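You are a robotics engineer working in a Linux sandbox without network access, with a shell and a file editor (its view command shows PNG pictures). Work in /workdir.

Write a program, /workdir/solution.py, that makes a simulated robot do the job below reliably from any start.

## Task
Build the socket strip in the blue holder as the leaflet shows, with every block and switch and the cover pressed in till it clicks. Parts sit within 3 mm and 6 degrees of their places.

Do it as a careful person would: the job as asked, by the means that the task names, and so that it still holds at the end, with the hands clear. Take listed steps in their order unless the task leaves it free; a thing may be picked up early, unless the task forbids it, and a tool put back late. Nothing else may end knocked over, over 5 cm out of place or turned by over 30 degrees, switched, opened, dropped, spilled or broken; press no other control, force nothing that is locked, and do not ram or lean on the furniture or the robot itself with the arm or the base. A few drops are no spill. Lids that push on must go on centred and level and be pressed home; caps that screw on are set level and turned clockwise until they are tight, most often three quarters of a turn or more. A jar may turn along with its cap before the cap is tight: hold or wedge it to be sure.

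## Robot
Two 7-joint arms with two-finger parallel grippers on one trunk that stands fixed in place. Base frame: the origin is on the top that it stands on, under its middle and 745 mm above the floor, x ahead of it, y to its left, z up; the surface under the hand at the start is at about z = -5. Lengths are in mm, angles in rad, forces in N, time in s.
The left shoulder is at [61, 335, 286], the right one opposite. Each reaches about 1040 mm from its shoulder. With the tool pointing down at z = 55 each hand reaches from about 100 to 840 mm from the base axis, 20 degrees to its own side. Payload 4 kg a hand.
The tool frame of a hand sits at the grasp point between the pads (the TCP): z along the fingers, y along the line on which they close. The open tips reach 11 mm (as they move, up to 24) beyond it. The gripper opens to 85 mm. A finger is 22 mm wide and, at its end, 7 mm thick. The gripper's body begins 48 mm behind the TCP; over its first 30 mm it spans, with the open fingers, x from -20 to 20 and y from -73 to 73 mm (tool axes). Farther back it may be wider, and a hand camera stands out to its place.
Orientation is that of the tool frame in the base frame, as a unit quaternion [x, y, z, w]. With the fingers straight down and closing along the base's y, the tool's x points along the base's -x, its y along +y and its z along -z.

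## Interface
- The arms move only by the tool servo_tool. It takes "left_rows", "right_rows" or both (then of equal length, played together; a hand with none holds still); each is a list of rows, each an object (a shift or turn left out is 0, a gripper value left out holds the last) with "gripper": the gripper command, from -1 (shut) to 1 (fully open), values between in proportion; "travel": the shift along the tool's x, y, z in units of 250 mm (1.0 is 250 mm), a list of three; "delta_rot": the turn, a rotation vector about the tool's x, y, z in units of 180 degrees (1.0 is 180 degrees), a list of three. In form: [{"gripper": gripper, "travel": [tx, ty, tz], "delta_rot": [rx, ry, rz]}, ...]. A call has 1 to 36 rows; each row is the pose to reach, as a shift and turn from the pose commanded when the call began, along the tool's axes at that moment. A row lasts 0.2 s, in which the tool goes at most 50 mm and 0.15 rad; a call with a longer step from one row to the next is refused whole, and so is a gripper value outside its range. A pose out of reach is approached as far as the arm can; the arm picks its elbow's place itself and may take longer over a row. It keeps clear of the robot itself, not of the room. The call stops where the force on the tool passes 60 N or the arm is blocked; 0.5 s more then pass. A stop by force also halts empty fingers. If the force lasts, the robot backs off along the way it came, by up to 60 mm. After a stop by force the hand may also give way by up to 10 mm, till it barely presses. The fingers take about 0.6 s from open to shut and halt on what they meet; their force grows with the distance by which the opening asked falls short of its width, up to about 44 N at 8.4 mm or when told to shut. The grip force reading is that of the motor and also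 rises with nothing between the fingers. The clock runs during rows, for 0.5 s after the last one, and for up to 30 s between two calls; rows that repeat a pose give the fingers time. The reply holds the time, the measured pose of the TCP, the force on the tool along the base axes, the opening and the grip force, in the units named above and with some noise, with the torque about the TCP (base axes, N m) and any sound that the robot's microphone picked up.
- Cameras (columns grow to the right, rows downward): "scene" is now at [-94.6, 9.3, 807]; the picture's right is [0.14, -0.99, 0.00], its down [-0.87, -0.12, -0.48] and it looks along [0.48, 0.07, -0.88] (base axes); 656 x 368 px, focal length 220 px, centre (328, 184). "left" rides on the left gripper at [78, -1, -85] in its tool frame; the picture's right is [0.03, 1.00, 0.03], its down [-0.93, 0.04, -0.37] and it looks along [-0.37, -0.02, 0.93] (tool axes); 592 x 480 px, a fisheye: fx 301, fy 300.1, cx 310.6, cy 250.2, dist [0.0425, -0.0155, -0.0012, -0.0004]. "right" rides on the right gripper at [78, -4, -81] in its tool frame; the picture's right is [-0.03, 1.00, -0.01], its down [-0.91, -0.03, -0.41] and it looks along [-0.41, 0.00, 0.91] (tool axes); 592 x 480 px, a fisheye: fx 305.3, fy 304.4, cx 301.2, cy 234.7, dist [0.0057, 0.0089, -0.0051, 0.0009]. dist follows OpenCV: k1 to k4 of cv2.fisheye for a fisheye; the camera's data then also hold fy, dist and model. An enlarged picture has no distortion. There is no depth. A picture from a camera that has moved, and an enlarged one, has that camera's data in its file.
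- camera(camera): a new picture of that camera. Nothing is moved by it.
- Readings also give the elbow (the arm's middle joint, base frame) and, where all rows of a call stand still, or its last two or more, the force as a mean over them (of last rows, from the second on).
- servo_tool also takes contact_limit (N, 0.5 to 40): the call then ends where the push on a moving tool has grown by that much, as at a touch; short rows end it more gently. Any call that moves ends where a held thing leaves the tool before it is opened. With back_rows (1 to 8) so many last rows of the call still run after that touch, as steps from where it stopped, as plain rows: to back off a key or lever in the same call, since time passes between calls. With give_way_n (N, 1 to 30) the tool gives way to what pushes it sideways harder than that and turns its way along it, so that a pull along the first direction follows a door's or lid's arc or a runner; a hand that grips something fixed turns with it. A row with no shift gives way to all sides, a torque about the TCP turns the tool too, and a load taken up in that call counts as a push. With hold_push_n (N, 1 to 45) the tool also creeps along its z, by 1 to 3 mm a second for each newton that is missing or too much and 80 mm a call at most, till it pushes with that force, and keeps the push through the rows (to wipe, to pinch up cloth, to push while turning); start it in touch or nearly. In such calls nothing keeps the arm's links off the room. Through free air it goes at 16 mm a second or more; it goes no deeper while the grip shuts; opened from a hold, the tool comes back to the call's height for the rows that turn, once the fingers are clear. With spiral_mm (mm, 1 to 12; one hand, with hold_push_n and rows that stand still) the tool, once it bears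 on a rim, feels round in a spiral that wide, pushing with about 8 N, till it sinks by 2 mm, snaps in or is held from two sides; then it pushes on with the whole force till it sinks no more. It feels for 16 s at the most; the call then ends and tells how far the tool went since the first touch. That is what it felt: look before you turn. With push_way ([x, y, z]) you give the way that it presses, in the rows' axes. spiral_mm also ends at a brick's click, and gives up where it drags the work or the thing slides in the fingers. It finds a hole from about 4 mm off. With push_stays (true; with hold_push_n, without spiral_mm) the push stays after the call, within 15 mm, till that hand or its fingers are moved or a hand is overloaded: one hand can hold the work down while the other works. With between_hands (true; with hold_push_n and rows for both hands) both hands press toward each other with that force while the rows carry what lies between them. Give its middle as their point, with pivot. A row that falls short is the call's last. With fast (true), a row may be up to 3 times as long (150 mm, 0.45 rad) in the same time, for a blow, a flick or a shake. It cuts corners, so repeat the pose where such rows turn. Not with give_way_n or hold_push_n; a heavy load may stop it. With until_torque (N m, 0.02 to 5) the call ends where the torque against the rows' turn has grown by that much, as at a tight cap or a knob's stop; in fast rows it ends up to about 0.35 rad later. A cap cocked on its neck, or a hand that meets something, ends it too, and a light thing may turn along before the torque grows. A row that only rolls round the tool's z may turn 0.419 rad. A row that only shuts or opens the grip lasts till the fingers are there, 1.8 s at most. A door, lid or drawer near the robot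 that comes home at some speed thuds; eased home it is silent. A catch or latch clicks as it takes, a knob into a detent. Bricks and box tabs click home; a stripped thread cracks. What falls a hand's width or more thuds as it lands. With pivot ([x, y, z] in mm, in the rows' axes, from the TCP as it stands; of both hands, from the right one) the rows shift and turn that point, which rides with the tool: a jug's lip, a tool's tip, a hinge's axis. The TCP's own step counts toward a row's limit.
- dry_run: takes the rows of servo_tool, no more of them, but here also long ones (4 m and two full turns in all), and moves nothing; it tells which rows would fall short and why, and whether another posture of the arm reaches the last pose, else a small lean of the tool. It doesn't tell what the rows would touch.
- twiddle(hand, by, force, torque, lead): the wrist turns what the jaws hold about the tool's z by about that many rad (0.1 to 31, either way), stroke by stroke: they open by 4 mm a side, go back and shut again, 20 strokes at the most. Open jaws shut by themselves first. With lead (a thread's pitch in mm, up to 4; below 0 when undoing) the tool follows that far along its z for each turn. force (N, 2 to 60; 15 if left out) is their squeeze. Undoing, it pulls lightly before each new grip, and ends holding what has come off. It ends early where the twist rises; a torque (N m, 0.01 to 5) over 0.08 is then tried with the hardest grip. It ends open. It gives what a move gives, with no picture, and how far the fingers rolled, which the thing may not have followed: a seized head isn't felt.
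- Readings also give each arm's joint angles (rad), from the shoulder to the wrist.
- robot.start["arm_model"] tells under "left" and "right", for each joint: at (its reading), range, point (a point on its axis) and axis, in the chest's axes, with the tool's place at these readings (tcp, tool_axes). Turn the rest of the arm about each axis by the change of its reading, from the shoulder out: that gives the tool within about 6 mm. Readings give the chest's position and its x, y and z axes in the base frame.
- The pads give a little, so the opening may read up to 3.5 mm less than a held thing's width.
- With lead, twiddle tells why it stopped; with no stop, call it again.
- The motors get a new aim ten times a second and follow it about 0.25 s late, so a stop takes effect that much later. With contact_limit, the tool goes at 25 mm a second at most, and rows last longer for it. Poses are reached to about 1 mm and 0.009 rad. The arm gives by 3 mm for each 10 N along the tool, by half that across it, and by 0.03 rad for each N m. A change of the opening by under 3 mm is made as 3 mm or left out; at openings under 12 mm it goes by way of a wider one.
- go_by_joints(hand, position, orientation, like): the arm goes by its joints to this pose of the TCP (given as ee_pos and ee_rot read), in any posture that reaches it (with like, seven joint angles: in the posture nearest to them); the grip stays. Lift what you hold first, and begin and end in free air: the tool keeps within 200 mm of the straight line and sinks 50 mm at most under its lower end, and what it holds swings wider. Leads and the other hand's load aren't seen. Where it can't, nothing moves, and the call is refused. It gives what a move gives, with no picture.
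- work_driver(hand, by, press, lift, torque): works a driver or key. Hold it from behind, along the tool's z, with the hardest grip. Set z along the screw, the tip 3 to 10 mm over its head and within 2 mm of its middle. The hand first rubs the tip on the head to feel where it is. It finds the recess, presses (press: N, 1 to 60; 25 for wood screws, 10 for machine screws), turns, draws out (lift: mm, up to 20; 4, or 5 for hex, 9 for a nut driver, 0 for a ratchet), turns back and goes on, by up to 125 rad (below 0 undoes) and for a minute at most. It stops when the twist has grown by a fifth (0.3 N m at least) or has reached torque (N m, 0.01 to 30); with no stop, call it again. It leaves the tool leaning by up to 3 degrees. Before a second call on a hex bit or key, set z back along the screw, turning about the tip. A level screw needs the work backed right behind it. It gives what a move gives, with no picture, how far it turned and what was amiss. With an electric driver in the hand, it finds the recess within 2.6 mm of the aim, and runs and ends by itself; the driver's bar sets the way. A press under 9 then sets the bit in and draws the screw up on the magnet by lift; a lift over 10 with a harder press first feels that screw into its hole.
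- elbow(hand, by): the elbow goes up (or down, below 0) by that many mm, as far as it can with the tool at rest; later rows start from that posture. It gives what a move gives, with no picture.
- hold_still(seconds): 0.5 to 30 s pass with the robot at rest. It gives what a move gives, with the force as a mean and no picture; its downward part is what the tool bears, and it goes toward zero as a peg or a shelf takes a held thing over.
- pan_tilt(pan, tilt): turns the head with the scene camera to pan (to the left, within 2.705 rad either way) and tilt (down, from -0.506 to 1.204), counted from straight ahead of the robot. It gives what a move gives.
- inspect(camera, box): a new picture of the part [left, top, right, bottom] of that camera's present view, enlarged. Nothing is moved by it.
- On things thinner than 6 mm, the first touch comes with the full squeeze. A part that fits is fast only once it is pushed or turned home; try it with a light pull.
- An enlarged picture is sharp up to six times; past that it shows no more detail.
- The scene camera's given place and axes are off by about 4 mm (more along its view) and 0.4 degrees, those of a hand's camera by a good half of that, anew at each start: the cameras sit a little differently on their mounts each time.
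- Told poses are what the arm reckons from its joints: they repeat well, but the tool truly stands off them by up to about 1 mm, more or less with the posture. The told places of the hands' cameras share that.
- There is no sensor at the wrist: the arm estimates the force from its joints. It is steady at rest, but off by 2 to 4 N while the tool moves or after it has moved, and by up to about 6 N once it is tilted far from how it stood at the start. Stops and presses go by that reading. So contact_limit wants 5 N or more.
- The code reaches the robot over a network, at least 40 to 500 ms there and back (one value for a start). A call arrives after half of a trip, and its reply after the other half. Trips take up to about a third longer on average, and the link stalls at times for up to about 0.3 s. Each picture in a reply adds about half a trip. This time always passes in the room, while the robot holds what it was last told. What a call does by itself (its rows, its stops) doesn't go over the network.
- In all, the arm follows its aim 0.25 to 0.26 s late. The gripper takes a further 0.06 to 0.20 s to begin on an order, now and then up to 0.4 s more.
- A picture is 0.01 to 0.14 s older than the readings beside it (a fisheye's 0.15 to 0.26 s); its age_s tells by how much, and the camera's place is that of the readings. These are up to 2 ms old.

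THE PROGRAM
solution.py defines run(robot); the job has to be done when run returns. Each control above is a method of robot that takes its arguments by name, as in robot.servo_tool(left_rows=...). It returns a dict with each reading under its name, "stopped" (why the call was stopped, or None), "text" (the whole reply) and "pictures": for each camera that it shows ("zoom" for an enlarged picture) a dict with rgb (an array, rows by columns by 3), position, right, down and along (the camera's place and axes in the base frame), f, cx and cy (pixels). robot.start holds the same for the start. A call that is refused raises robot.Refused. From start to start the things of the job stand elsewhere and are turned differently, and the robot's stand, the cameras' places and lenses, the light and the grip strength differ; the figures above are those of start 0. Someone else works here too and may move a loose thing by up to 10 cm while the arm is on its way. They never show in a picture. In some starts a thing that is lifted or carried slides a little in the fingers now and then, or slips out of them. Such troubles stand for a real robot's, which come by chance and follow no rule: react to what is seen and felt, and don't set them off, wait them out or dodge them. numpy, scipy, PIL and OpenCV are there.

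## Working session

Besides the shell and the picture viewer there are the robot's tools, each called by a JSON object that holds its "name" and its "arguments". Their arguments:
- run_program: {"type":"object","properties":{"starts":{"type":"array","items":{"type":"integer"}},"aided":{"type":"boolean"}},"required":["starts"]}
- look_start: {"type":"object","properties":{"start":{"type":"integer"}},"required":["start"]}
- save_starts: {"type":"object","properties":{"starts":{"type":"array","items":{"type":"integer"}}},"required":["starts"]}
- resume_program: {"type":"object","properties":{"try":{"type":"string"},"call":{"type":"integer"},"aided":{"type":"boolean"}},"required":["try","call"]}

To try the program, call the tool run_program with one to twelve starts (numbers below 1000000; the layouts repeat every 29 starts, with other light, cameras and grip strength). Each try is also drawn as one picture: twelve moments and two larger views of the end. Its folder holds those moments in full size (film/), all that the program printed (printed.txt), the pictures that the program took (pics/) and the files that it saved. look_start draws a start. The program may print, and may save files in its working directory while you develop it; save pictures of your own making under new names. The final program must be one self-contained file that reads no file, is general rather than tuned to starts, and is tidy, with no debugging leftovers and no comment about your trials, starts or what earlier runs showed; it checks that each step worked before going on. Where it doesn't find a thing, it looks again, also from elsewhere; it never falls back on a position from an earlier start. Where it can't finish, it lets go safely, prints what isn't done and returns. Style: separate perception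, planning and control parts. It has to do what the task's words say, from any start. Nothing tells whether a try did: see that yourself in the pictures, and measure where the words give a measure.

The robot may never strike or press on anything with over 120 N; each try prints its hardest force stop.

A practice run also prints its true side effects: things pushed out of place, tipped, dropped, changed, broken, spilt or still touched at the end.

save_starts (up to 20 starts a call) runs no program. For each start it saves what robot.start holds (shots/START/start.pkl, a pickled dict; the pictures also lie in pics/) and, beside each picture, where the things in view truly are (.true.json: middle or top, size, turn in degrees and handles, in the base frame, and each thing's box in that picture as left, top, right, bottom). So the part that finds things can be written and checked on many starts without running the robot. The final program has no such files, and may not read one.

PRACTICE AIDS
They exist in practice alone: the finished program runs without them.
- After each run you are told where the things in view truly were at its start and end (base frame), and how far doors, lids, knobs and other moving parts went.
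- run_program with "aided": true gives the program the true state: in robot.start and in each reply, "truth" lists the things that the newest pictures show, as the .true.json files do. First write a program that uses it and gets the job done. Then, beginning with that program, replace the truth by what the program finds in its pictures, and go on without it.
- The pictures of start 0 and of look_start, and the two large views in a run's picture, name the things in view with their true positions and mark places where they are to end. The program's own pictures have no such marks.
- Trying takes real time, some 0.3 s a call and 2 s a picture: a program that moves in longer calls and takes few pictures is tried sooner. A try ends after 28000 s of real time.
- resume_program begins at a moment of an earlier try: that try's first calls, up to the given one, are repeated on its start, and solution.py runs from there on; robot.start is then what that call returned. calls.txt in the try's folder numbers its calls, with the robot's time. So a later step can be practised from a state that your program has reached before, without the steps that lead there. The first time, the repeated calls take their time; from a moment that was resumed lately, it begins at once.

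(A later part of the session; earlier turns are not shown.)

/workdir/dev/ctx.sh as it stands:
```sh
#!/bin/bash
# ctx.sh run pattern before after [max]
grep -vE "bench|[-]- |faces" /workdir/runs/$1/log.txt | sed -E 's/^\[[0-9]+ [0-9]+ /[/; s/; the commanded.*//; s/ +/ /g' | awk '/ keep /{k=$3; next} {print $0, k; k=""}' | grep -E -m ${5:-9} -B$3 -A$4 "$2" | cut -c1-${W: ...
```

{"name": "run_program", "arguments": {"starts": [22,23,24,25,26,27,28,2946,43,48]}}

```text
start 22: the program ran to its end; ended at 1566 s after 1013 calls; force stops 0; side effects: none; picture: runs/042_start22/film.png
truly, at the start (base frame, mm): brass contact rail middle [295.0, 280.0, 7.0], turned -91.0 degrees; brass contact rail middle [330.0, 279.0, 7.0], turned -91.0 degrees; mains connector middle [405.0, 4.0, 4.0], turned -147.0 degrees; fuse carrier middle [122.0, 114.0, -1.0], turned 160.0 degrees; overload breaker middle [370.0, 57.0, 2.0], turned 139.0 degrees; pilot lamp middle [230.0, -180.0, -1.0], turned 91.0 degrees; red rocker switch middle [175.0, -86.0, 0.0], turned -129.0 degrees; outlet block middle [373.0, 508.0, 10.0], turned -57.0 degrees; yellow rocker switch middle [313.0, -23.0, 0.0], turned -125.0 degrees; outlet block middle [117.0, -17.0, 10.0], turned 144.0 degrees; green rocker switch middle [298.0, -80.0, 0.0], turned 114.0 degrees; outlet block middle [252.0, -21.0, 10.0], turned 168.0 degrees; blue rocker switch middle [452.0, -173.0, 0.0], turned -162.0 degrees; outlet block middle [310.0, 83.0, 10.0], turned 76.0 degrees; charger block middle [403.0, -90.0, 3.0], turned 85.0 degrees; socket strip cover middle [413.0, 278.0, 9.0], turned -98.0 degrees
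truly, at the end (base frame, mm): brass contact rail middle [248.0, 281.0, 11.0], turned -91.0 degrees; brass contact rail middle [203.0, 282.0, 11.0], turned -91.0 degrees; mains connector middle [229.0, 449.0, 18.0], turned 89.0 degrees; fuse carrier middle [229.0, 427.0, 18.0], turned 89.0 degrees; overload breaker middle [228.0, 407.0, 20.0], turned 90.0 degrees; red rocker switch middle [227.0, 369.0, 20.0], turned 89.0 degrees; outlet block middle [223.0, 148.0, 18.0], turned -91.0 degrees; yellow rocker switch middle [226.0, 306.0, 20.0], turned 89.0 degrees; outlet block middle [224.0, 211.0, 18.0], turned 89.0 degrees; green rocker switch middle [225.0, 243.0, 19.0], turned 89.0 degrees; outlet block middle [226.0, 274.0, 19.0], turned -91.0 degrees; blue rocker switch middle [224.0, 180.0, 20.0], turned 89.0 degrees; outlet block middle [227.0, 337.0, 18.0], turned 89.0 degrees; charger block middle [222.0, 114.0, 18.0], turned -91.0 degrees; socket strip cover middle [226.0, 282.0, 18.0], turned -91.0 degrees; red glazed pot middle [204.0, -615.0, 15.0], turned -140.0 degrees
The socket strip is built.

start 23: the program ran to its end; ended at 1601 s after 1039 calls; force stops 0; side effects: none; picture: runs/042_start23/film.png
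truly, at the start (base frame, mm): brass contact rail middle [338.0, 142.0, 14.0], turned -90.0 degrees; brass contact rail middle [373.0, 142.0, 14.0], turned -90.0 degrees; mains connector middle [145.0, 360.0, 11.0], turned -174.0 degrees; fuse carrier middle [298.0, -251.0, 6.0], turned -178.0 degrees; overload breaker middle [336.0, -170.0, 9.0], turned -125.0 degrees; pilot lamp middle [183.0, -8.0, 6.0], turned -86.0 degrees; red rocker switch middle [518.0, 153.0, 8.0], turned 108.0 degrees; outlet block middle [478.0, -230.0, 17.0], turned -132.0 degrees; yellow rocker switch middle [511.0, -42.0, 8.0], turned 50.0 degrees; outlet block middle [397.0, -131.0, 17.0], turned -30.0 degrees; green rocker switch middle [323.0, -86.0, 8.0], turned -130.0 degrees; outlet block middle [178.0, -143.0, 17.0], turned -116.0 degrees; blue rocker switch middle [457.0, -303.0, 8.0], turned 69.0 degrees; outlet block middle [386.0, -280.0, 17.0], turned 67.0 degrees; charger block middle [237.0, -335.0, 10.0], turned -66.0 degrees; socket strip cover middle [430.0, 108.0, 17.0], turned -90.0 degrees
truly, at the end (base frame, mm): brass contact rail middle [246.0, 143.0, 18.0], turned -90.0 degrees; brass contact rail middle [291.0, 142.0, 18.0], turned -90.0 degrees; mains connector middle [269.0, 312.0, 25.0], turned 90.0 degrees; fuse carrier middle [269.0, 289.0, 26.0], turned -90.0 degrees; overload breaker middle [269.0, 269.0, 27.0], turned 90.0 degrees; pilot lamp middle [269.0, 249.0, 25.0], turned -91.0 degrees; red rocker switch middle [269.0, 231.0, 27.0], turned -90.0 degrees; outlet block middle [269.0, 199.0, 25.0], turned -90.0 degrees; yellow rocker switch middle [269.0, 167.0, 27.0], turned -90.0 degrees; outlet block middle [269.0, 135.0, 25.0], turned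 -90.0 degrees; green rocker switch middle [269.0, 103.0, 27.0], turned 90.0 degrees; outlet block middle [269.0, 7.0, 26.0], turned -90.0 degrees; blue rocker switch middle [269.0, 39.0, 27.0], turned -90.0 degrees; outlet block middle [269.0, 71.0, 25.0], turned 90.0 degrees; charger block middle [269.0, -28.0, 26.0], turned 90.0 degrees; socket strip cover middle [269.0, 143.0, 25.0], turned -90.0 degrees
The socket strip is built.

start 24: the program ran to its end; ended at 1977 s after 1004 calls; force stops 0; side effects: none; picture: runs/042_start24/film.png
truly, at the start (base frame, mm): brass contact rail middle [303.0, 228.0, 9.0], turned -83.0 degrees; brass contact rail middle [338.0, 232.0, 9.0], turned -83.0 degrees; mains connector middle [387.0, -50.0, 6.0], turned 24.0 degrees; fuse carrier middle [230.0, -44.0, 0.0], turned -65.0 degrees; overload breaker middle [405.0, -258.0, 4.0], turned -139.0 degrees; pilot lamp middle [595.0, -198.0, 0.0], turned -47.0 degrees; red rocker switch middle [416.0, 22.0, 2.0], turned -56.0 degrees; outlet block middle [475.0, 412.0, 12.0], turned -49.0 degrees; yellow rocker switch middle [173.0, -38.0, 2.0], turned 19.0 degrees; outlet block middle [162.0, -100.0, 12.0], turned -36.0 degrees; green rocker switch middle [387.0, -124.0, 2.0], turned 107.0 degrees; outlet block middle [169.0, 27.0, 12.0], turned 72.0 degrees; blue rocker switch middle [175.0, -212.0, 2.0], turned -38.0 degrees; outlet block middle [259.0, -136.0, 12.0], turned 96.0 degrees; charger block middle [279.0, -32.0, 5.0], turned -12.0 degrees; socket strip cover middle [388.0, 266.0, 11.0], turned -82.0 degrees
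truly, at the end (base frame, mm): brass contact rail middle [257.0, 223.0, 13.0], turned -83.0 degrees; brass contact rail middle [212.0, 217.0, 13.0], turned -83.0 degrees; mains connector middle [214.0, 388.0, 20.0], turned -83.0 degrees; fuse carrier middle [217.0, 366.0, 20.0], turned 97.0 degrees; overload breaker middle [219.0, 346.0, 22.0], turned 97.0 degrees; pilot lamp middle [222.0, 326.0, 20.0], turned 97.0 degrees; red rocker switch middle [224.0, 307.0, 22.0], turned 97.0 degrees; outlet block middle [250.0, 85.0, 20.0], turned -83.0 degrees; yellow rocker switch middle [231.0, 244.0, 21.0], turned 97.0 degrees; outlet block middle [235.0, 212.0, 20.0], turned -83.0 degrees; green rocker switch middle [239.0, 181.0, 21.0], turned -83.0 degrees; outlet block middle [228.0, 276.0, 20.0], turned 97.0 degrees; blue rocker switch middle [246.0, 117.0, 22.0], turned -84.0 degrees; outlet block middle [243.0, 149.0, 20.0], turned 97.0 degrees; charger block middle [254.0, 51.0, 20.0], turned -83.0 degrees; socket strip cover middle [234.0, 220.0, 19.0], turned -83.0 degrees
The socket strip is built.

start 25: the program ran to its end; ended at 2073 s after 1131 calls; force stops 1, the hardest at 81 N; side effects: none; picture: runs/042_start25/film.png
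truly, at the start (base frame, mm): brass contact rail middle [361.0, 367.0, 8.0], turned -93.0 degrees; brass contact rail middle [393.0, 366.0, 8.0], turned -93.0 degrees; mains connector middle [225.0, 613.0, 5.0], turned -33.0 degrees; fuse carrier middle [100.0, 15.0, 0.0], turned 9.0 degrees; overload breaker middle [93.0, -59.0, 3.0], turned -167.0 degrees; pilot lamp middle [229.0, -66.0, 0.0], turned -16.0 degrees; red rocker switch middle [327.0, -114.0, 1.0], turned -153.0 degrees; outlet block middle [146.0, 244.0, 10.0], turned 39.0 degrees; yellow rocker switch middle [358.0, 181.0, 1.0], turned 7.0 degrees; outlet block middle [312.0, 29.0, 10.0], turned -25.0 degrees; green rocker switch middle [329.0, 90.0, 1.0], turned 102.0 degrees; outlet block middle [421.0, 119.0, 10.0], turned 132.0 degrees; blue rocker switch middle [489.0, 50.0, 1.0], turned 175.0 degrees; outlet block middle [268.0, 89.0, 10.0], turned -81.0 degrees; charger block middle [502.0, 113.0, 4.0], turned -60.0 degrees; socket strip cover middle [465.0, 369.0, 10.0], turned -85.0 degrees
truly, at the end (base frame, mm): brass contact rail middle [311.0, 369.0, 11.0], turned -93.0 degrees; brass contact rail middle [269.0, 370.0, 11.0], turned -93.0 degrees; mains connector middle [297.0, 527.0, 18.0], turned -92.0 degrees; red rocker switch middle [294.0, 452.0, 19.0], turned 87.0 degrees; outlet block middle [285.0, 245.0, 18.0], turned 88.0 degrees; yellow rocker switch middle [291.0, 392.0, 19.0], turned -92.0 degrees; outlet block middle [287.0, 304.0, 19.0], turned 88.0 degrees; green rocker switch middle [288.0, 334.0, 20.0], turned 87.0 degrees; outlet block middle [290.0, 363.0, 18.0], turned 87.0 degrees; blue rocker switch middle [286.0, 275.0, 19.0], turned 87.0 degrees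; outlet block middle [292.0, 422.0, 18.0], turned -93.0 degrees; charger block middle [283.0, 213.0, 18.0], turned 88.0 degrees; socket strip cover middle [290.0, 370.0, 18.0], turned -93.0 degrees; red glazed pot middle [238.0, -511.0, 17.0], turned -112.0 degrees; green banded branch middle [294.0, -358.0, 32.0], turned 136.0 degrees; blue banded branch middle [382.0, -369.0, 32.0], turned 63.0 degrees
The socket strip is built.

start 26: the program ran to its end; ended at 2296 s after 1179 calls; force stops 0; side effects: none; picture: runs/042_start26/film.png
truly, at the start (base frame, mm): brass contact rail middle [343.0, 265.0, 5.0], turned -92.0 degrees; brass contact rail middle [375.0, 263.0, 5.0], turned -92.0 degrees; mains connector middle [270.0, -23.0, 2.0], turned -170.0 degrees; fuse carrier middle [47.0, 178.0, -3.0], turned -81.0 degrees; overload breaker middle [137.0, -34.0, 0.0], turned 114.0 degrees; pilot lamp middle [427.0, 6.0, -3.0], turned -165.0 degrees; red rocker switch middle [377.0, 37.0, -1.0], turned 105.0 degrees; outlet block middle [380.0, 454.0, 8.0], turned 44.0 degrees; yellow rocker switch middle [276.0, -110.0, -1.0], turned -124.0 degrees; outlet block middle [187.0, -107.0, 8.0], turned 161.0 degrees; green rocker switch middle [363.0, -191.0, -1.0], turned -66.0 degrees; outlet block middle [131.0, 60.0, 8.0], turned 99.0 degrees; blue rocker switch middle [311.0, -155.0, -1.0], turned 109.0 degrees; outlet block middle [110.0, -146.0, 8.0], turned -171.0 degrees; charger block middle [459.0, -80.0, 1.0], turned -2.0 degrees; socket strip cover middle [470.0, 245.0, 7.0], turned -91.0 degrees
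truly, at the end (base frame, mm): brass contact rail middle [251.0, 269.0, 9.0], turned -92.0 degrees; brass contact rail middle [293.0, 267.0, 9.0], turned -92.0 degrees; mains connector middle [279.0, 424.0, 16.0], turned 87.0 degrees; fuse carrier middle [278.0, 404.0, 16.0], turned -93.0 degrees; overload breaker middle [277.0, 385.0, 17.0], turned -93.0 degrees; pilot lamp middle [277.0, 367.0, 16.0], turned 177.0 degrees; red rocker switch middle [276.0, 350.0, 17.0], turned -92.0 degrees; outlet block middle [270.0, 201.0, 16.0], turned -93.0 degrees; yellow rocker switch middle [273.0, 290.0, 17.0], turned -92.0 degrees; outlet block middle [272.0, 261.0, 16.0], turned -93.0 degrees; green rocker switch middle [271.0, 231.0, 17.0], turned -92.0 degrees; outlet block middle [275.0, 320.0, 16.0], turned 88.0 degrees; blue rocker switch middle [268.0, 172.0, 17.0], turned -93.0 degrees; outlet block middle [267.0, 142.0, 16.0], turned -93.0 degrees; charger block middle [266.0, 110.0, 16.0], turned -92.0 degrees; socket strip cover middle [273.0, 268.0, 15.0], turned -92.0 degrees
The socket strip is built.

start 27: the program ran to its end; ended at 1640 s after 997 calls; force stops 0; side effects: none; picture: runs/042_start27/film.png
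truly, at the start (base frame, mm): brass contact rail middle [347.0, 143.0, 12.0], turned -94.0 degrees; brass contact rail middle [382.0, 141.0, 12.0], turned -94.0 degrees; mains connector middle [336.0, -180.0, 9.0], turned -128.0 degrees; fuse carrier middle [300.0, -287.0, 4.0], turned 85.0 degrees; overload breaker middle [369.0, -38.0, 7.0], turned -101.0 degrees; pilot lamp middle [439.0, -61.0, 4.0], turned -124.0 degrees; red rocker switch middle [250.0, -326.0, 6.0], turned 66.0 degrees; outlet block middle [365.0, 386.0, 15.0], turned 64.0 degrees; yellow rocker switch middle [92.0, -24.0, 6.0], turned -12.0 degrees; outlet block middle [590.0, -273.0, 15.0], turned -143.0 degrees; green rocker switch middle [288.0, -128.0, 6.0], turned -8.0 degrees; outlet block middle [112.0, -167.0, 15.0], turned -63.0 degrees; blue rocker switch middle [209.0, -285.0, 6.0], turned -18.0 degrees; outlet block middle [389.0, -281.0, 15.0], turned 61.0 degrees; charger block middle [410.0, -125.0, 8.0], turned -142.0 degrees; socket strip cover middle [437.0, 169.0, 15.0], turned -94.0 degrees
truly, at the end (base frame, mm): brass contact rail middle [301.0, 148.0, 17.0], turned -94.0 degrees; brass contact rail middle [255.0, 151.0, 17.0], turned -94.0 degrees; mains connector middle [290.0, 317.0, 24.0], turned 86.0 degrees; fuse carrier middle [288.0, 295.0, 24.0], turned 85.0 degrees; overload breaker middle [287.0, 275.0, 25.0], turned 86.0 degrees; pilot lamp middle [285.0, 255.0, 24.0], turned -94.0 degrees; red rocker switch middle [284.0, 237.0, 25.0], turned -94.0 degrees; outlet block middle [277.0, 141.0, 24.0], turned 86.0 degrees; yellow rocker switch middle [279.0, 173.0, 25.0], turned -93.0 degrees; outlet block middle [268.0, 14.0, 24.0], turned -94.0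 degrees; green rocker switch middle [275.0, 109.0, 25.0], turned -94.0 degrees; outlet block middle [281.0, 205.0, 25.0], turned -94.0 degrees; blue rocker switch middle [270.0, 45.0, 26.0], turned -94.0 degrees; outlet block middle [272.0, 77.0, 24.0], turned 86.0 degrees; charger block middle [265.0, -21.0, 24.0], turned 86.0 degrees; socket strip cover middle [278.0, 149.0, 23.0], turned -94.0 degrees
The socket strip is built.

start 28: the program ran to its end; ended at 1604 s after 987 calls; force stops 0; side effects: none; picture: runs/042_start28/film.png
truly, at the start (base frame, mm): brass contact rail middle [260.0, 435.0, 6.0], turned -84.0 degrees; brass contact rail middle [292.0, 439.0, 6.0], turned -84.0 degrees; mains connector middle [261.0, 624.0, 3.0], turned -78.0 degrees; fuse carrier middle [160.0, 209.0, -1.0], turned -42.0 degrees; overload breaker middle [255.0, 124.0, 2.0], turned 20.0 degrees; pilot lamp middle [210.0, 104.0, -1.0], turned -56.0 degrees; red rocker switch middle [48.0, 130.0, 0.0], turned 82.0 degrees; outlet block middle [204.0, 47.0, 9.0], turned -149.0 degrees; yellow rocker switch middle [445.0, 53.0, 0.0], turned -151.0 degrees; outlet block middle [403.0, 198.0, 9.0], turned 111.0 degrees; green rocker switch middle [381.0, 104.0, 0.0], turned 8.0 degrees; outlet block middle [431.0, -46.0, 9.0], turned -58.0 degrees; blue rocker switch middle [102.0, -2.0, 0.0], turned 53.0 degrees; outlet block middle [301.0, 183.0, 9.0], turned 6.0 degrees; charger block middle [226.0, 161.0, 3.0], turned -171.0 degrees; socket strip cover middle [359.0, 451.0, 9.0], turned -81.0 degrees
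truly, at the end (base frame, mm): brass contact rail middle [169.0, 426.0, 10.0], turned -84.0 degrees; brass contact rail middle [211.0, 430.0, 10.0], turned -84.0 degrees; mains connector middle [174.0, 584.0, 17.0], turned -84.0 degrees; fuse carrier middle [176.0, 564.0, 17.0], turned 95.0 degrees; overload breaker middle [178.0, 545.0, 18.0], turned -84.0 degrees; pilot lamp middle [180.0, 527.0, 17.0], turned -84.0 degrees; red rocker switch middle [182.0, 510.0, 18.0], turned -84.0 degrees; outlet block middle [197.0, 363.0, 17.0], turned -84.0 degrees; yellow rocker switch middle [188.0, 451.0, 18.0], turned -85.0 degrees; outlet block middle [203.0, 304.0, 17.0], turned -84.0 degrees; green rocker switch middle [194.0, 392.0, 18.0], turned -84.0 degrees; outlet block middle [184.0, 480.0, 17.0], turned -84.0 degrees; blue rocker switch middle [200.0, 333.0, 18.0], turned -84.0 degrees; outlet block middle [191.0, 421.0, 17.0], turned 96.0 degrees; charger block middle [206.0, 272.0, 17.0], turned -83.0 degrees; socket strip cover middle [190.0, 429.0, 16.0], turned -84.0 degrees
The socket strip is built.

start 2946: the program ran to its end; ended at 2203 s after 1057 calls; force stops 0; side effects: none; picture: runs/042_start2946/film.png
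truly, at the start (base frame, mm): brass contact rail middle [353.0, 234.0, 12.0], turned -133.0 degrees; brass contact rail middle [379.0, 211.0, 12.0], turned -133.0 degrees; mains connector middle [89.0, 134.0, 9.0], turned -57.0 degrees; fuse carrier middle [104.0, -121.0, 4.0], turned 92.0 degrees; overload breaker middle [150.0, 87.0, 7.0], turned 168.0 degrees; pilot lamp middle [3.0, 106.0, 4.0], turned -9.0 degrees; red rocker switch middle [384.0, 35.0, 6.0], turned 135.0 degrees; outlet block middle [255.0, -16.0, 15.0], turned 47.0 degrees; yellow rocker switch middle [248.0, 90.0, 6.0], turned 15.0 degrees; outlet block middle [132.0, -65.0, 15.0], turned 144.0 degrees; green rocker switch middle [133.0, 2.0, 6.0], turned -120.0 degrees; outlet block middle [83.0, 64.0, 15.0], turned -83.0 degrees; blue rocker switch middle [184.0, -309.0, 6.0], turned 84.0 degrees; outlet block middle [201.0, -59.0, 15.0], turned -177.0 degrees; charger block middle [588.0, 242.0, 15.0], turned 116.0 degrees; socket strip cover middle [405.0, 156.0, 15.0], turned -131.0 degrees
truly, at the end (base frame, mm): brass contact rail middle [291.0, 378.0, 20.0], turned -100.0 degrees; brass contact rail middle [247.0, 386.0, 18.0], turned -100.0 degrees; mains connector middle [416.0, 403.0, 19.0], turned 46.0 degrees; fuse carrier middle [104.0, -121.0, 4.0], turned 92.0 degrees; overload breaker middle [150.0, 87.0, 7.0], turned 168.0 degrees; pilot lamp middle [3.0, 106.0, 4.0], turned -9.0 degrees; red rocker switch middle [384.0, 35.0, 6.0], turned 135.0 degrees; outlet block middle [255.0, -16.0, 15.0], turned 47.0 degrees; yellow rocker switch middle [248.0, 90.0, 6.0], turned 15.0 degrees; outlet block middle [132.0, -65.0, 15.0], turned 144.0 degrees; green rocker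 switch middle [133.0, 2.0, 6.0], turned -120.0 degrees; outlet block middle [83.0, 64.0, 15.0], turned -83.0 degrees; blue rocker switch middle [184.0, -309.0, 6.0], turned 84.0 degrees; outlet block middle [201.0, -59.0, 15.0], turned -177.0 degrees; charger block middle [588.0, 242.0, 15.0], turned 116.0 degrees; socket strip cover middle [405.0, 156.0, 15.0], turned -131.0 degrees
Stopped: the mains does not go home.
Not done: mains, fuse, breaker, lamp, outlet, outlet, outlet, outlet, charger, red switch, yellow switch, green switch, blue switch, cover.

start 43: the program ran to its end; ended at 2241 s after 1295 calls; force stops 0; side effects: none; picture: runs/042_start43/film.png
truly, at the start (base frame, mm): brass contact rail middle [301.0, 225.0, 8.0], turned -91.0 degrees; brass contact rail middle [333.0, 224.0, 8.0], turned -91.0 degrees; mains connector middle [598.0, -175.0, 5.0], turned 179.0 degrees; fuse carrier middle [89.0, -18.0, 0.0], turned -42.0 degrees; overload breaker middle [379.0, -205.0, 3.0], turned -23.0 degrees; pilot lamp middle [168.0, -108.0, 0.0], turned -54.0 degrees; red rocker switch middle [168.0, -256.0, 1.0], turned -96.0 degrees; outlet block middle [361.0, 446.0, 11.0], turned -43.0 degrees; yellow rocker switch middle [258.0, -73.0, 1.0], turned 40.0 degrees; outlet block middle [94.0, -112.0, 11.0], turned 99.0 degrees; green rocker switch middle [192.0, 3.0, 1.0], turned 150.0 degrees; outlet block middle [291.0, -155.0, 11.0], turned 149.0 degrees; blue rocker switch middle [515.0, -203.0, 1.0], turned 53.0 degrees; outlet block middle [95.0, 50.0, 11.0], turned -30.0 degrees; charger block middle [367.0, -270.0, 4.0], turned 69.0 degrees; socket strip cover middle [406.0, 191.0, 10.0], turned -99.0 degrees
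truly, at the end (base frame, mm): brass contact rail middle [208.0, 228.0, 12.0], turned -91.0 degrees; brass contact rail middle [251.0, 226.0, 12.0], turned -91.0 degrees; mains connector middle [233.0, 385.0, 18.0], turned -91.0 degrees; fuse carrier middle [233.0, 365.0, 18.0], turned 89.0 degrees; overload breaker middle [232.0, 346.0, 20.0], turned -91.0 degrees; pilot lamp middle [232.0, 327.0, 18.0], turned 89.0 degrees; red rocker switch middle [231.0, 309.0, 20.0], turned -91.0 degrees; outlet block middle [231.0, 279.0, 18.0], turned -91.0 degrees; yellow rocker switch middle [230.0, 249.0, 20.0], turned 89.0 degrees; outlet block middle [228.0, 159.0, 18.0], turned 89.0 degrees; green rocker switch middle [229.0, 189.0, 20.0], turned -91.0 degrees; outlet block middle [229.0, 219.0, 18.0], turned -91.0 degrees; blue rocker switch middle [227.0, 129.0, 20.0], turned 89.0 degrees; outlet block middle [227.0, 99.0, 18.0], turned -91.0 degrees; charger block middle [226.0, 67.0, 18.0], turned -91.0 degrees; socket strip cover middle [230.0, 227.0, 18.0], turned -91.0 degrees
The socket strip is built.

start 48: the program ran to its end; ended at 2132 s after 1237 calls; force stops 0; side effects: none; picture: runs/042_start48/film.png
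truly, at the start (base frame, mm): brass contact rail middle [346.0, 222.0, 9.0], turned -93.0 degrees; brass contact rail middle [381.0, 220.0, 9.0], turned -93.0 degrees; mains connector middle [421.0, -35.0, 6.0], turned 18.0 degrees; fuse carrier middle [355.0, -56.0, 1.0], turned 76.0 degrees; overload breaker middle [334.0, -147.0, 4.0], turned 28.0 degrees; pilot lamp middle [112.0, -98.0, 1.0], turned 97.0 degrees; red rocker switch middle [440.0, -89.0, 3.0], turned -149.0 degrees; outlet block middle [421.0, 471.0, 12.0], turned -41.0 degrees; yellow rocker switch middle [432.0, -160.0, 3.0], turned -160.0 degrees; outlet block middle [99.0, 74.0, 12.0], turned 25.0 degrees; green rocker switch middle [132.0, -269.0, 3.0], turned -131.0 degrees; outlet block middle [554.0, -283.0, 12.0], turned -74.0 degrees; blue rocker switch middle [242.0, -83.0, 3.0], turned -77.0 degrees; outlet block middle [486.0, -298.0, 12.0], turned 97.0 degrees; charger block middle [381.0, -122.0, 5.0], turned -76.0 degrees; socket strip cover middle [448.0, 223.0, 12.0], turned -100.0 degrees
truly, at the end (base frame, mm): brass contact rail middle [299.0, 225.0, 14.0], turned -93.0 degrees; brass contact rail middle [254.0, 227.0, 14.0], turned -93.0 degrees; mains connector middle [286.0, 394.0, 21.0], turned 87.0 degrees; fuse carrier middle [285.0, 372.0, 21.0], turned -93.0 degrees; overload breaker middle [284.0, 352.0, 22.0], turned 87.0 degrees; red rocker switch middle [282.0, 313.0, 22.0], turned -93.0 degrees; outlet block middle [269.0, 90.0, 21.0], turned -93.0 degrees; yellow rocker switch middle [278.0, 249.0, 22.0], turned -93.0 degrees; outlet block middle [280.0, 281.0, 21.0], turned 87.0 degrees; green rocker switch middle [274.0, 186.0, 22.0], turned -93.0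 degrees; outlet block middle [276.0, 217.0, 21.0], turned -93.0 degrees; blue rocker switch middle [271.0, 122.0, 22.0], turned 87.0 degrees; outlet block middle [272.0, 154.0, 21.0], turned 86.0 degrees; charger block middle [267.0, 55.0, 21.0], turned 87.0 degrees; socket strip cover middle [277.0, 225.0, 20.0], turned -93.0 degrees; green banded branch middle [268.0, -507.0, 38.0], turned 135.0 degrees
The socket strip is built.
```

```bash
cd /workdir; cut -c1-175 runs/042_start2946/log.txt | grep -v "keep\|faces" | head -75
```

```text
[5 6 c8] wall 643.08 [ 386.15 -360.1    -5.  ] -43.0 241.61
[19 16 c13] cal right [ 0.98  1.68  2.03  0.   -0.    0.  ] 0.98
[84 78 c32] cal left [ 0.78 -0.47 -1.63 -0.   -0.   -0.  ] 0.99
[118 171 c46] bench 102.7 -1.91 [('base', [301.9, 281.2, 16.9]), ('rack', [365.7, 221.7, 4.4]), ('rail', [378.5, 209.7, 12.1]), ('rail', [352.9, 233.6, 12.1]), ('mains', [88.6
[118 171 c46] press left 7.0 [11.14  0.   -0.45]
[153 190 c51] push 8 [296.  275.2  46.9] [-0.6, -1.1, 2.4] False 0.19
[154 191 c52] push 12 [296.6 275.4  39.1] [-0.8, -0.5, 6.4] False 0.21
[156 193 c53] push 16 [296.9 275.3  38.7] [-1.1, 1.4, 15.3] False 0.39
[158 194 c54] proud -1.55 from [296.33 275.16  40.25]
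[159 204 c55] bench 102.75 -2.27 [('base', [301.9, 281.2, 16.5]), ('rack', [365.7, 221.6, 4.0]), ('rail', [378.6, 209.6, 11.7]), ('rail', [352.9, 233.6, 11.7]), ('mains', [88.
[172 212 c59] leaflet (0, 1, 2, 3) 1.0 0.5
[172 212 c59] -- rail
[172 215 c59] route rail 53.99 2 [('l', 10, 2, 5, 379, 210), ('l', 10, 2, 5, 285, 297)]
[185 226 c69] confirm rail 4 0.94 [0.36 0.81 0.  ] 0.05 False at [378.92 210.45  11.71]
[195 232 c76] grip 2.05 2.0
[203 245 c86] hold [(0.99, [0.3, 0.0, -0.1], 0.1), (0.91, [1.2, -0.0, 1.1], -0.3)]
[208 255 c94] base 4 0.66 [ 0.69  1.03 -0.  ] -133.04 at [302.62 282.23  16.54]
[214 261 c97] insert 12.13 2.13 [ 0.5  -0.42  2.51]
[217 264 c100] -- rail
[217 264 c100] press left 7.0 [10.9   0.   11.75]
[228 272 c108] push 8 [280.8 292.3  58.9] [-1.3, 0.1, 1.7] False 0.17
[229 273 c109] push 12 [280.7 291.6  51.1] [-1.5, -0.3, 9.3] False 0.25
[231 275 c110] push 16 [280.7 291.7  50.8] [-2.6, -0.8, 14.9] False 0.36
[232 277 c111] push 20 [280.7 291.7  50.7] [-1.7, -0.8, 19.1] False 0.47
[234 279 c112] push 24 [280.6 291.8  50.6] [-2.1, -1.2, 26.4] False 0.59
[236 281 c113] proud -1.09 from [280.5  291.97  51.69]
[237 281 c114] -- rail
[237 286 c114] route rail 40.62 2 [('l', 0, 2, 5, 353, 234), ('l', 0, 2, 5, 319, 267)]
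[250 297 c124] confirm rail 4 0.94 [0.53 0.87 0.  ] 0.02 False at [353.42 234.51  11.71]
[259 303 c131] grip 2.05 2.0
[267 314 c141] hold [(0.96, [0.3, -0.0, -0.1], 0.1), (0.86, [0.3, -0.1, 1.0], 0.9)]
[272 324 c149] base 4 0.61 [ 0.01  0.11 -0.  ] -133.13 at [302.63 282.33  16.54]
[281 333 c155] insert 12.13 2.13 [-0.26  0.03  2.42]
[283 335 c157] -- rail
[283 336 c157] press left 0.0 [ 0.    0.   10.41]
[290 341 c162] push 8 [319.1 266.9  58.2] [0.6, -0.4, 2.1] False 0.06
[292 342 c163] push 12 [319.8 266.6  49.9] [0.1, 0.0, 5.1] False 0.24
[294 344 c164] push 16 [320.3 266.2  49.6] [-1.6, -0.3, 16.0] False 0.33
[295 346 c165] push 20 [319.8 266.5  49.4] [0.0, 0.0, 18.7] False 0.42
[297 347 c166] push 24 [320.  266.7  49.5] [-1.2, -0.3, 22.4] False 0.42
[298 349 c167] proud -1.03 from [319.27 266.74  50.53]
[300 350 c168] -- mains
[309 358 c172] confirm mains 1 0.86 [1.32 0.92 0.  ] 0.47 True at [ 89.86 134.32   9.04]
[309 358 c172] -- mains
[309 359 c172] route mains 126.01 7 [('l', 10, 31, 0, 90, 134), ('l', 10, 31, 0, 290, 448), ('l', 40, 31, 0, 290, 448), ('l', 50, 31, 0, 326, 538), ('l', 0, 31, 0, 326, 538), 
[316 364 c176] confirm mains 1 0.83 [-1.41 -0.01  0.  ] 0.05 True at [ 88.45 134.31   9.04]
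[326 370 c183] grip 30.82 30.8
[334 377 c187] hold [(0.93, [0.9, 0.0, -0.2], -0.2), (0.85, [1.1, 0.0, -0.5], -0.1)]
[341 383 c192] -- mains
[341 384 c192] route mains 86.45 5 [('l', 40, 31, 0, 290, 448), ('l', 50, 31, 0, 326, 538), ('l', 0, 23, 1, 326, 538), ('l', 0, 23, 1, 418, 406)]
[349 390 c197] confirm mains 1 0.79 [ 0.8  -0.14 -0.  ] 0.12 True at [290.8  447.86   9.04]
[356 394 c201] grip 30.82 30.8
[367 405 c208] hold [(0.9, [0.4, 0.0, -0.7], 0.0), (0.82, [0.8, 0.0, -1.3], 0.2)]
[375 411 c213] -- mains
[375 413 c213] route mains 37.66 2 [('l', 0, 31, 0, 326, 538), ('l', 0, 31, 0, 418, 406)]
[385 419 c218] confirm mains 1 0.81 [ 0.01 -0.61 -0.  ] 0.03 True at [326.01 537.39  15.2 ]
[395 425 c225] grip 30.82 30.8
[400 430 c229] hold [(0.88, [-0.1, -0.0, -0.4], 0.2), (0.8, [0.0, -0.0, -0.6], 0.1)]
[401 432 c231] base 1 0.58 [-0.45 -0.51 -0.  ] -133.16 at [302.18 281.82  16.54]
[409 444 c237] insert 12.13 5.13 [ 0.4   0.29 11.65]
[426 465 c238] groped [-2.    1.19 11.25] False
[430 470 c241] EVENT go_by_joints stopped (left hand): the held thing left the tool; the commanded pose is now the measured one None
[431 471 c242] SETBACK the mains does not go in
[431 471 c242] -- mains
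[527 538 c277] bench 102.75 -2.27 [('base', [302.2, 281.8, 16.5]), ('rack', [365.7, 221.6, 4.0]), ('rail', [285.9, 297.8, 16.1]), ('rail', [319.3, 266.7, 16.1]), ('mains', Non
[555 563 c293] strays 228 []
[578 589 c309] strays 639 []
[606 618 c325] strays 479 []
[632 644 c341] strays 314 []
[656 668 c357] strays 156 []
[682 698 c373] strays 650 []
[709 726 c389] strays 698 [1.03, 0.93]
[709 726 c389] stray mains 4 [301.03 547.71  28.11] [ 0.03 -0.02  1.  ] True
[709 729 c389] -- mains
[709 732 c389] route mains 119.1 4 [('l', 52, 31, 12, 301, 548), ('l', 50, 31, 12, 506, 358), ('l', 0, 23, 1, 506, 358), ('l', 0, 23, 1, 418, 405)]
```

```bash
cd /workdir && W=170 bash dev/ctx.sh 042_start25 "passed its limit" 14 8; grep -h "] wall" runs/042*/log.txt
```

```text
[c859] route green switch 118.48 9 [('r', 40, 23, 5, 329, 87), ('r', 50, 23, 5, 164, 142), ('r', 0, 23, 5, 164, 142), ('r', 0, 23, 5, 286, 334)] 
[c864] confirm green switch 1 0.87 [1.25 0.5 0. ] 0.18 True at [330.44 87.64 0.84] k071confirm
[c871] grip 22.82 22.8 
[c876] hold [(0.73, [-0.1, 0.4, -0.0], 0.5), (0.79, [-0.4, 0.4, -1.0], 0.8)] k072hold
[c884] route green switch 46.07 3 [('r', 0, 23, 5, 164, 142), ('r', 0, 23, 5, 286, 334)] 
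[c889] confirm green switch 1 0.86 [-0.02 0.38 -0. ] 0.86 True at [163.98 142.38 9.87] k073confirm
[c893] grip 22.82 22.8 
[c897] hold [(0.89, [-0.5, 0.1, -0.4], -0.2), (0.82, [-0.0, 0.1, -1.1], -0.5)] k074hold
[c899] base 1 0.33 [ 0.66 -1.42 -0. ] -92.53 at [288.55 369.54 11.11] k075base
[c903] insert 11.23 6.0 [0.73 0.9 8.95] 
[c906] press left 7.0 [ -0. -10.9 20.21] 
[c914] push 8 [279.5 332.6 68. ] [0.6, -1.1, 7.6] False 0.33 
[c915] push 12 [279.1 332.3 67.1] [0.0, -2.2, 12.3] False 0.55 
[c916] push 16 [279.5 331.6 66.4] [1.7, -7.0, 15.7] False 0.67 
[c917] EVENT servo_tool stopped in row 4 (left hand): the force on the tool passed its limit at 81 N (the readings are from after the stop) 
[c918] proud 5.29 from [278.96 333.12 61.41] 
[c919] press left 14.0 [ -0. -10.64 21.52] 
[c924] push 8 [283. 332.6 68. ] [3.0, 0.9, 5.8] False 0.23 
[c925] push 12 [282.8 333.2 67.2] [1.8, -1.1, 12.5] False 0.45 
[c926] push 16 [282.5 333.1 67. ] [2.6, -0.8, 17.6] False 0.68 
[c927] push 20 [281.8 332.8 66. ] [1.8, -1.7, 20.0] False 0.68 
[c928] EVENT servo_tool None snap 
[c928] push 24 [281.7 332. 62.5] [1.9, -4.4, 24.0] True 0.78 
[7 7 c8] wall 1282.09 [713.89 -12.46  -5.  ] -1.0 361.56
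[5 6 c8] wall 1081.35 [762.   0.  -5.] 0.0 403.12
[9 9 c8] wall 1203.91 [738.45  90.67  -5.  ] 7.0 398.5
[7 8 c8] wall 1059.33 [767.53 -26.8   -5.  ] -2.0 417.99
[8 8 c8] wall 1321.05 [737.55 -25.76  -5.  ] -2.0 443.44
[7 7 c8] wall 1034.7 [748.17 -52.32  -5.  ] -4.0 370.86
[6 7 c8] wall 702.48 [710.09  74.63  -5.  ] 6.0 302.7
[5 6 c8] wall 643.08 [ 386.15 -360.1    -5.  ] -43.0 241.61
[6 7 c8] wall 1224.5 [701.89 -12.25  -5.  ] -1.0 381.01
[6 8 c8] wall 1264.72 [736.99 -38.62  -5.  ] -3.0 390.97
```

```bash
cd /workdir && ls && wc -l src/*.py && ls -d */042* 2>/dev/null | head -20; ls runs 2>/dev/null | tail -15
```

```text
data
dev
pics
runs
shots
solution.py
src
start0
tab.py
    13 src/00_head.py
   191 src/10_geometry.py
   118 src/15_robot.py
   194 src/20_kit.py
   253 src/30_vision.py
   298 src/35_search.py
    52 src/38_clutter.py
   251 src/40_bench.py
   135 src/50_space.py
   272 src/55_plan.py
   160 src/60_arm.py
   362 src/70_build.py
  2299 total
runs/042_start22
runs/042_start23
runs/042_start24
runs/042_start25
runs/042_start26
runs/042_start27
runs/042_start28
runs/042_start2946
runs/042_start43
runs/042_start48
039_start17
039_start18
039_start19
039_start20
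039_start21
042_start22
042_start23
042_start24
042_start25
042_start26
042_start27
042_start28
042_start2946
042_start43
042_start48
```

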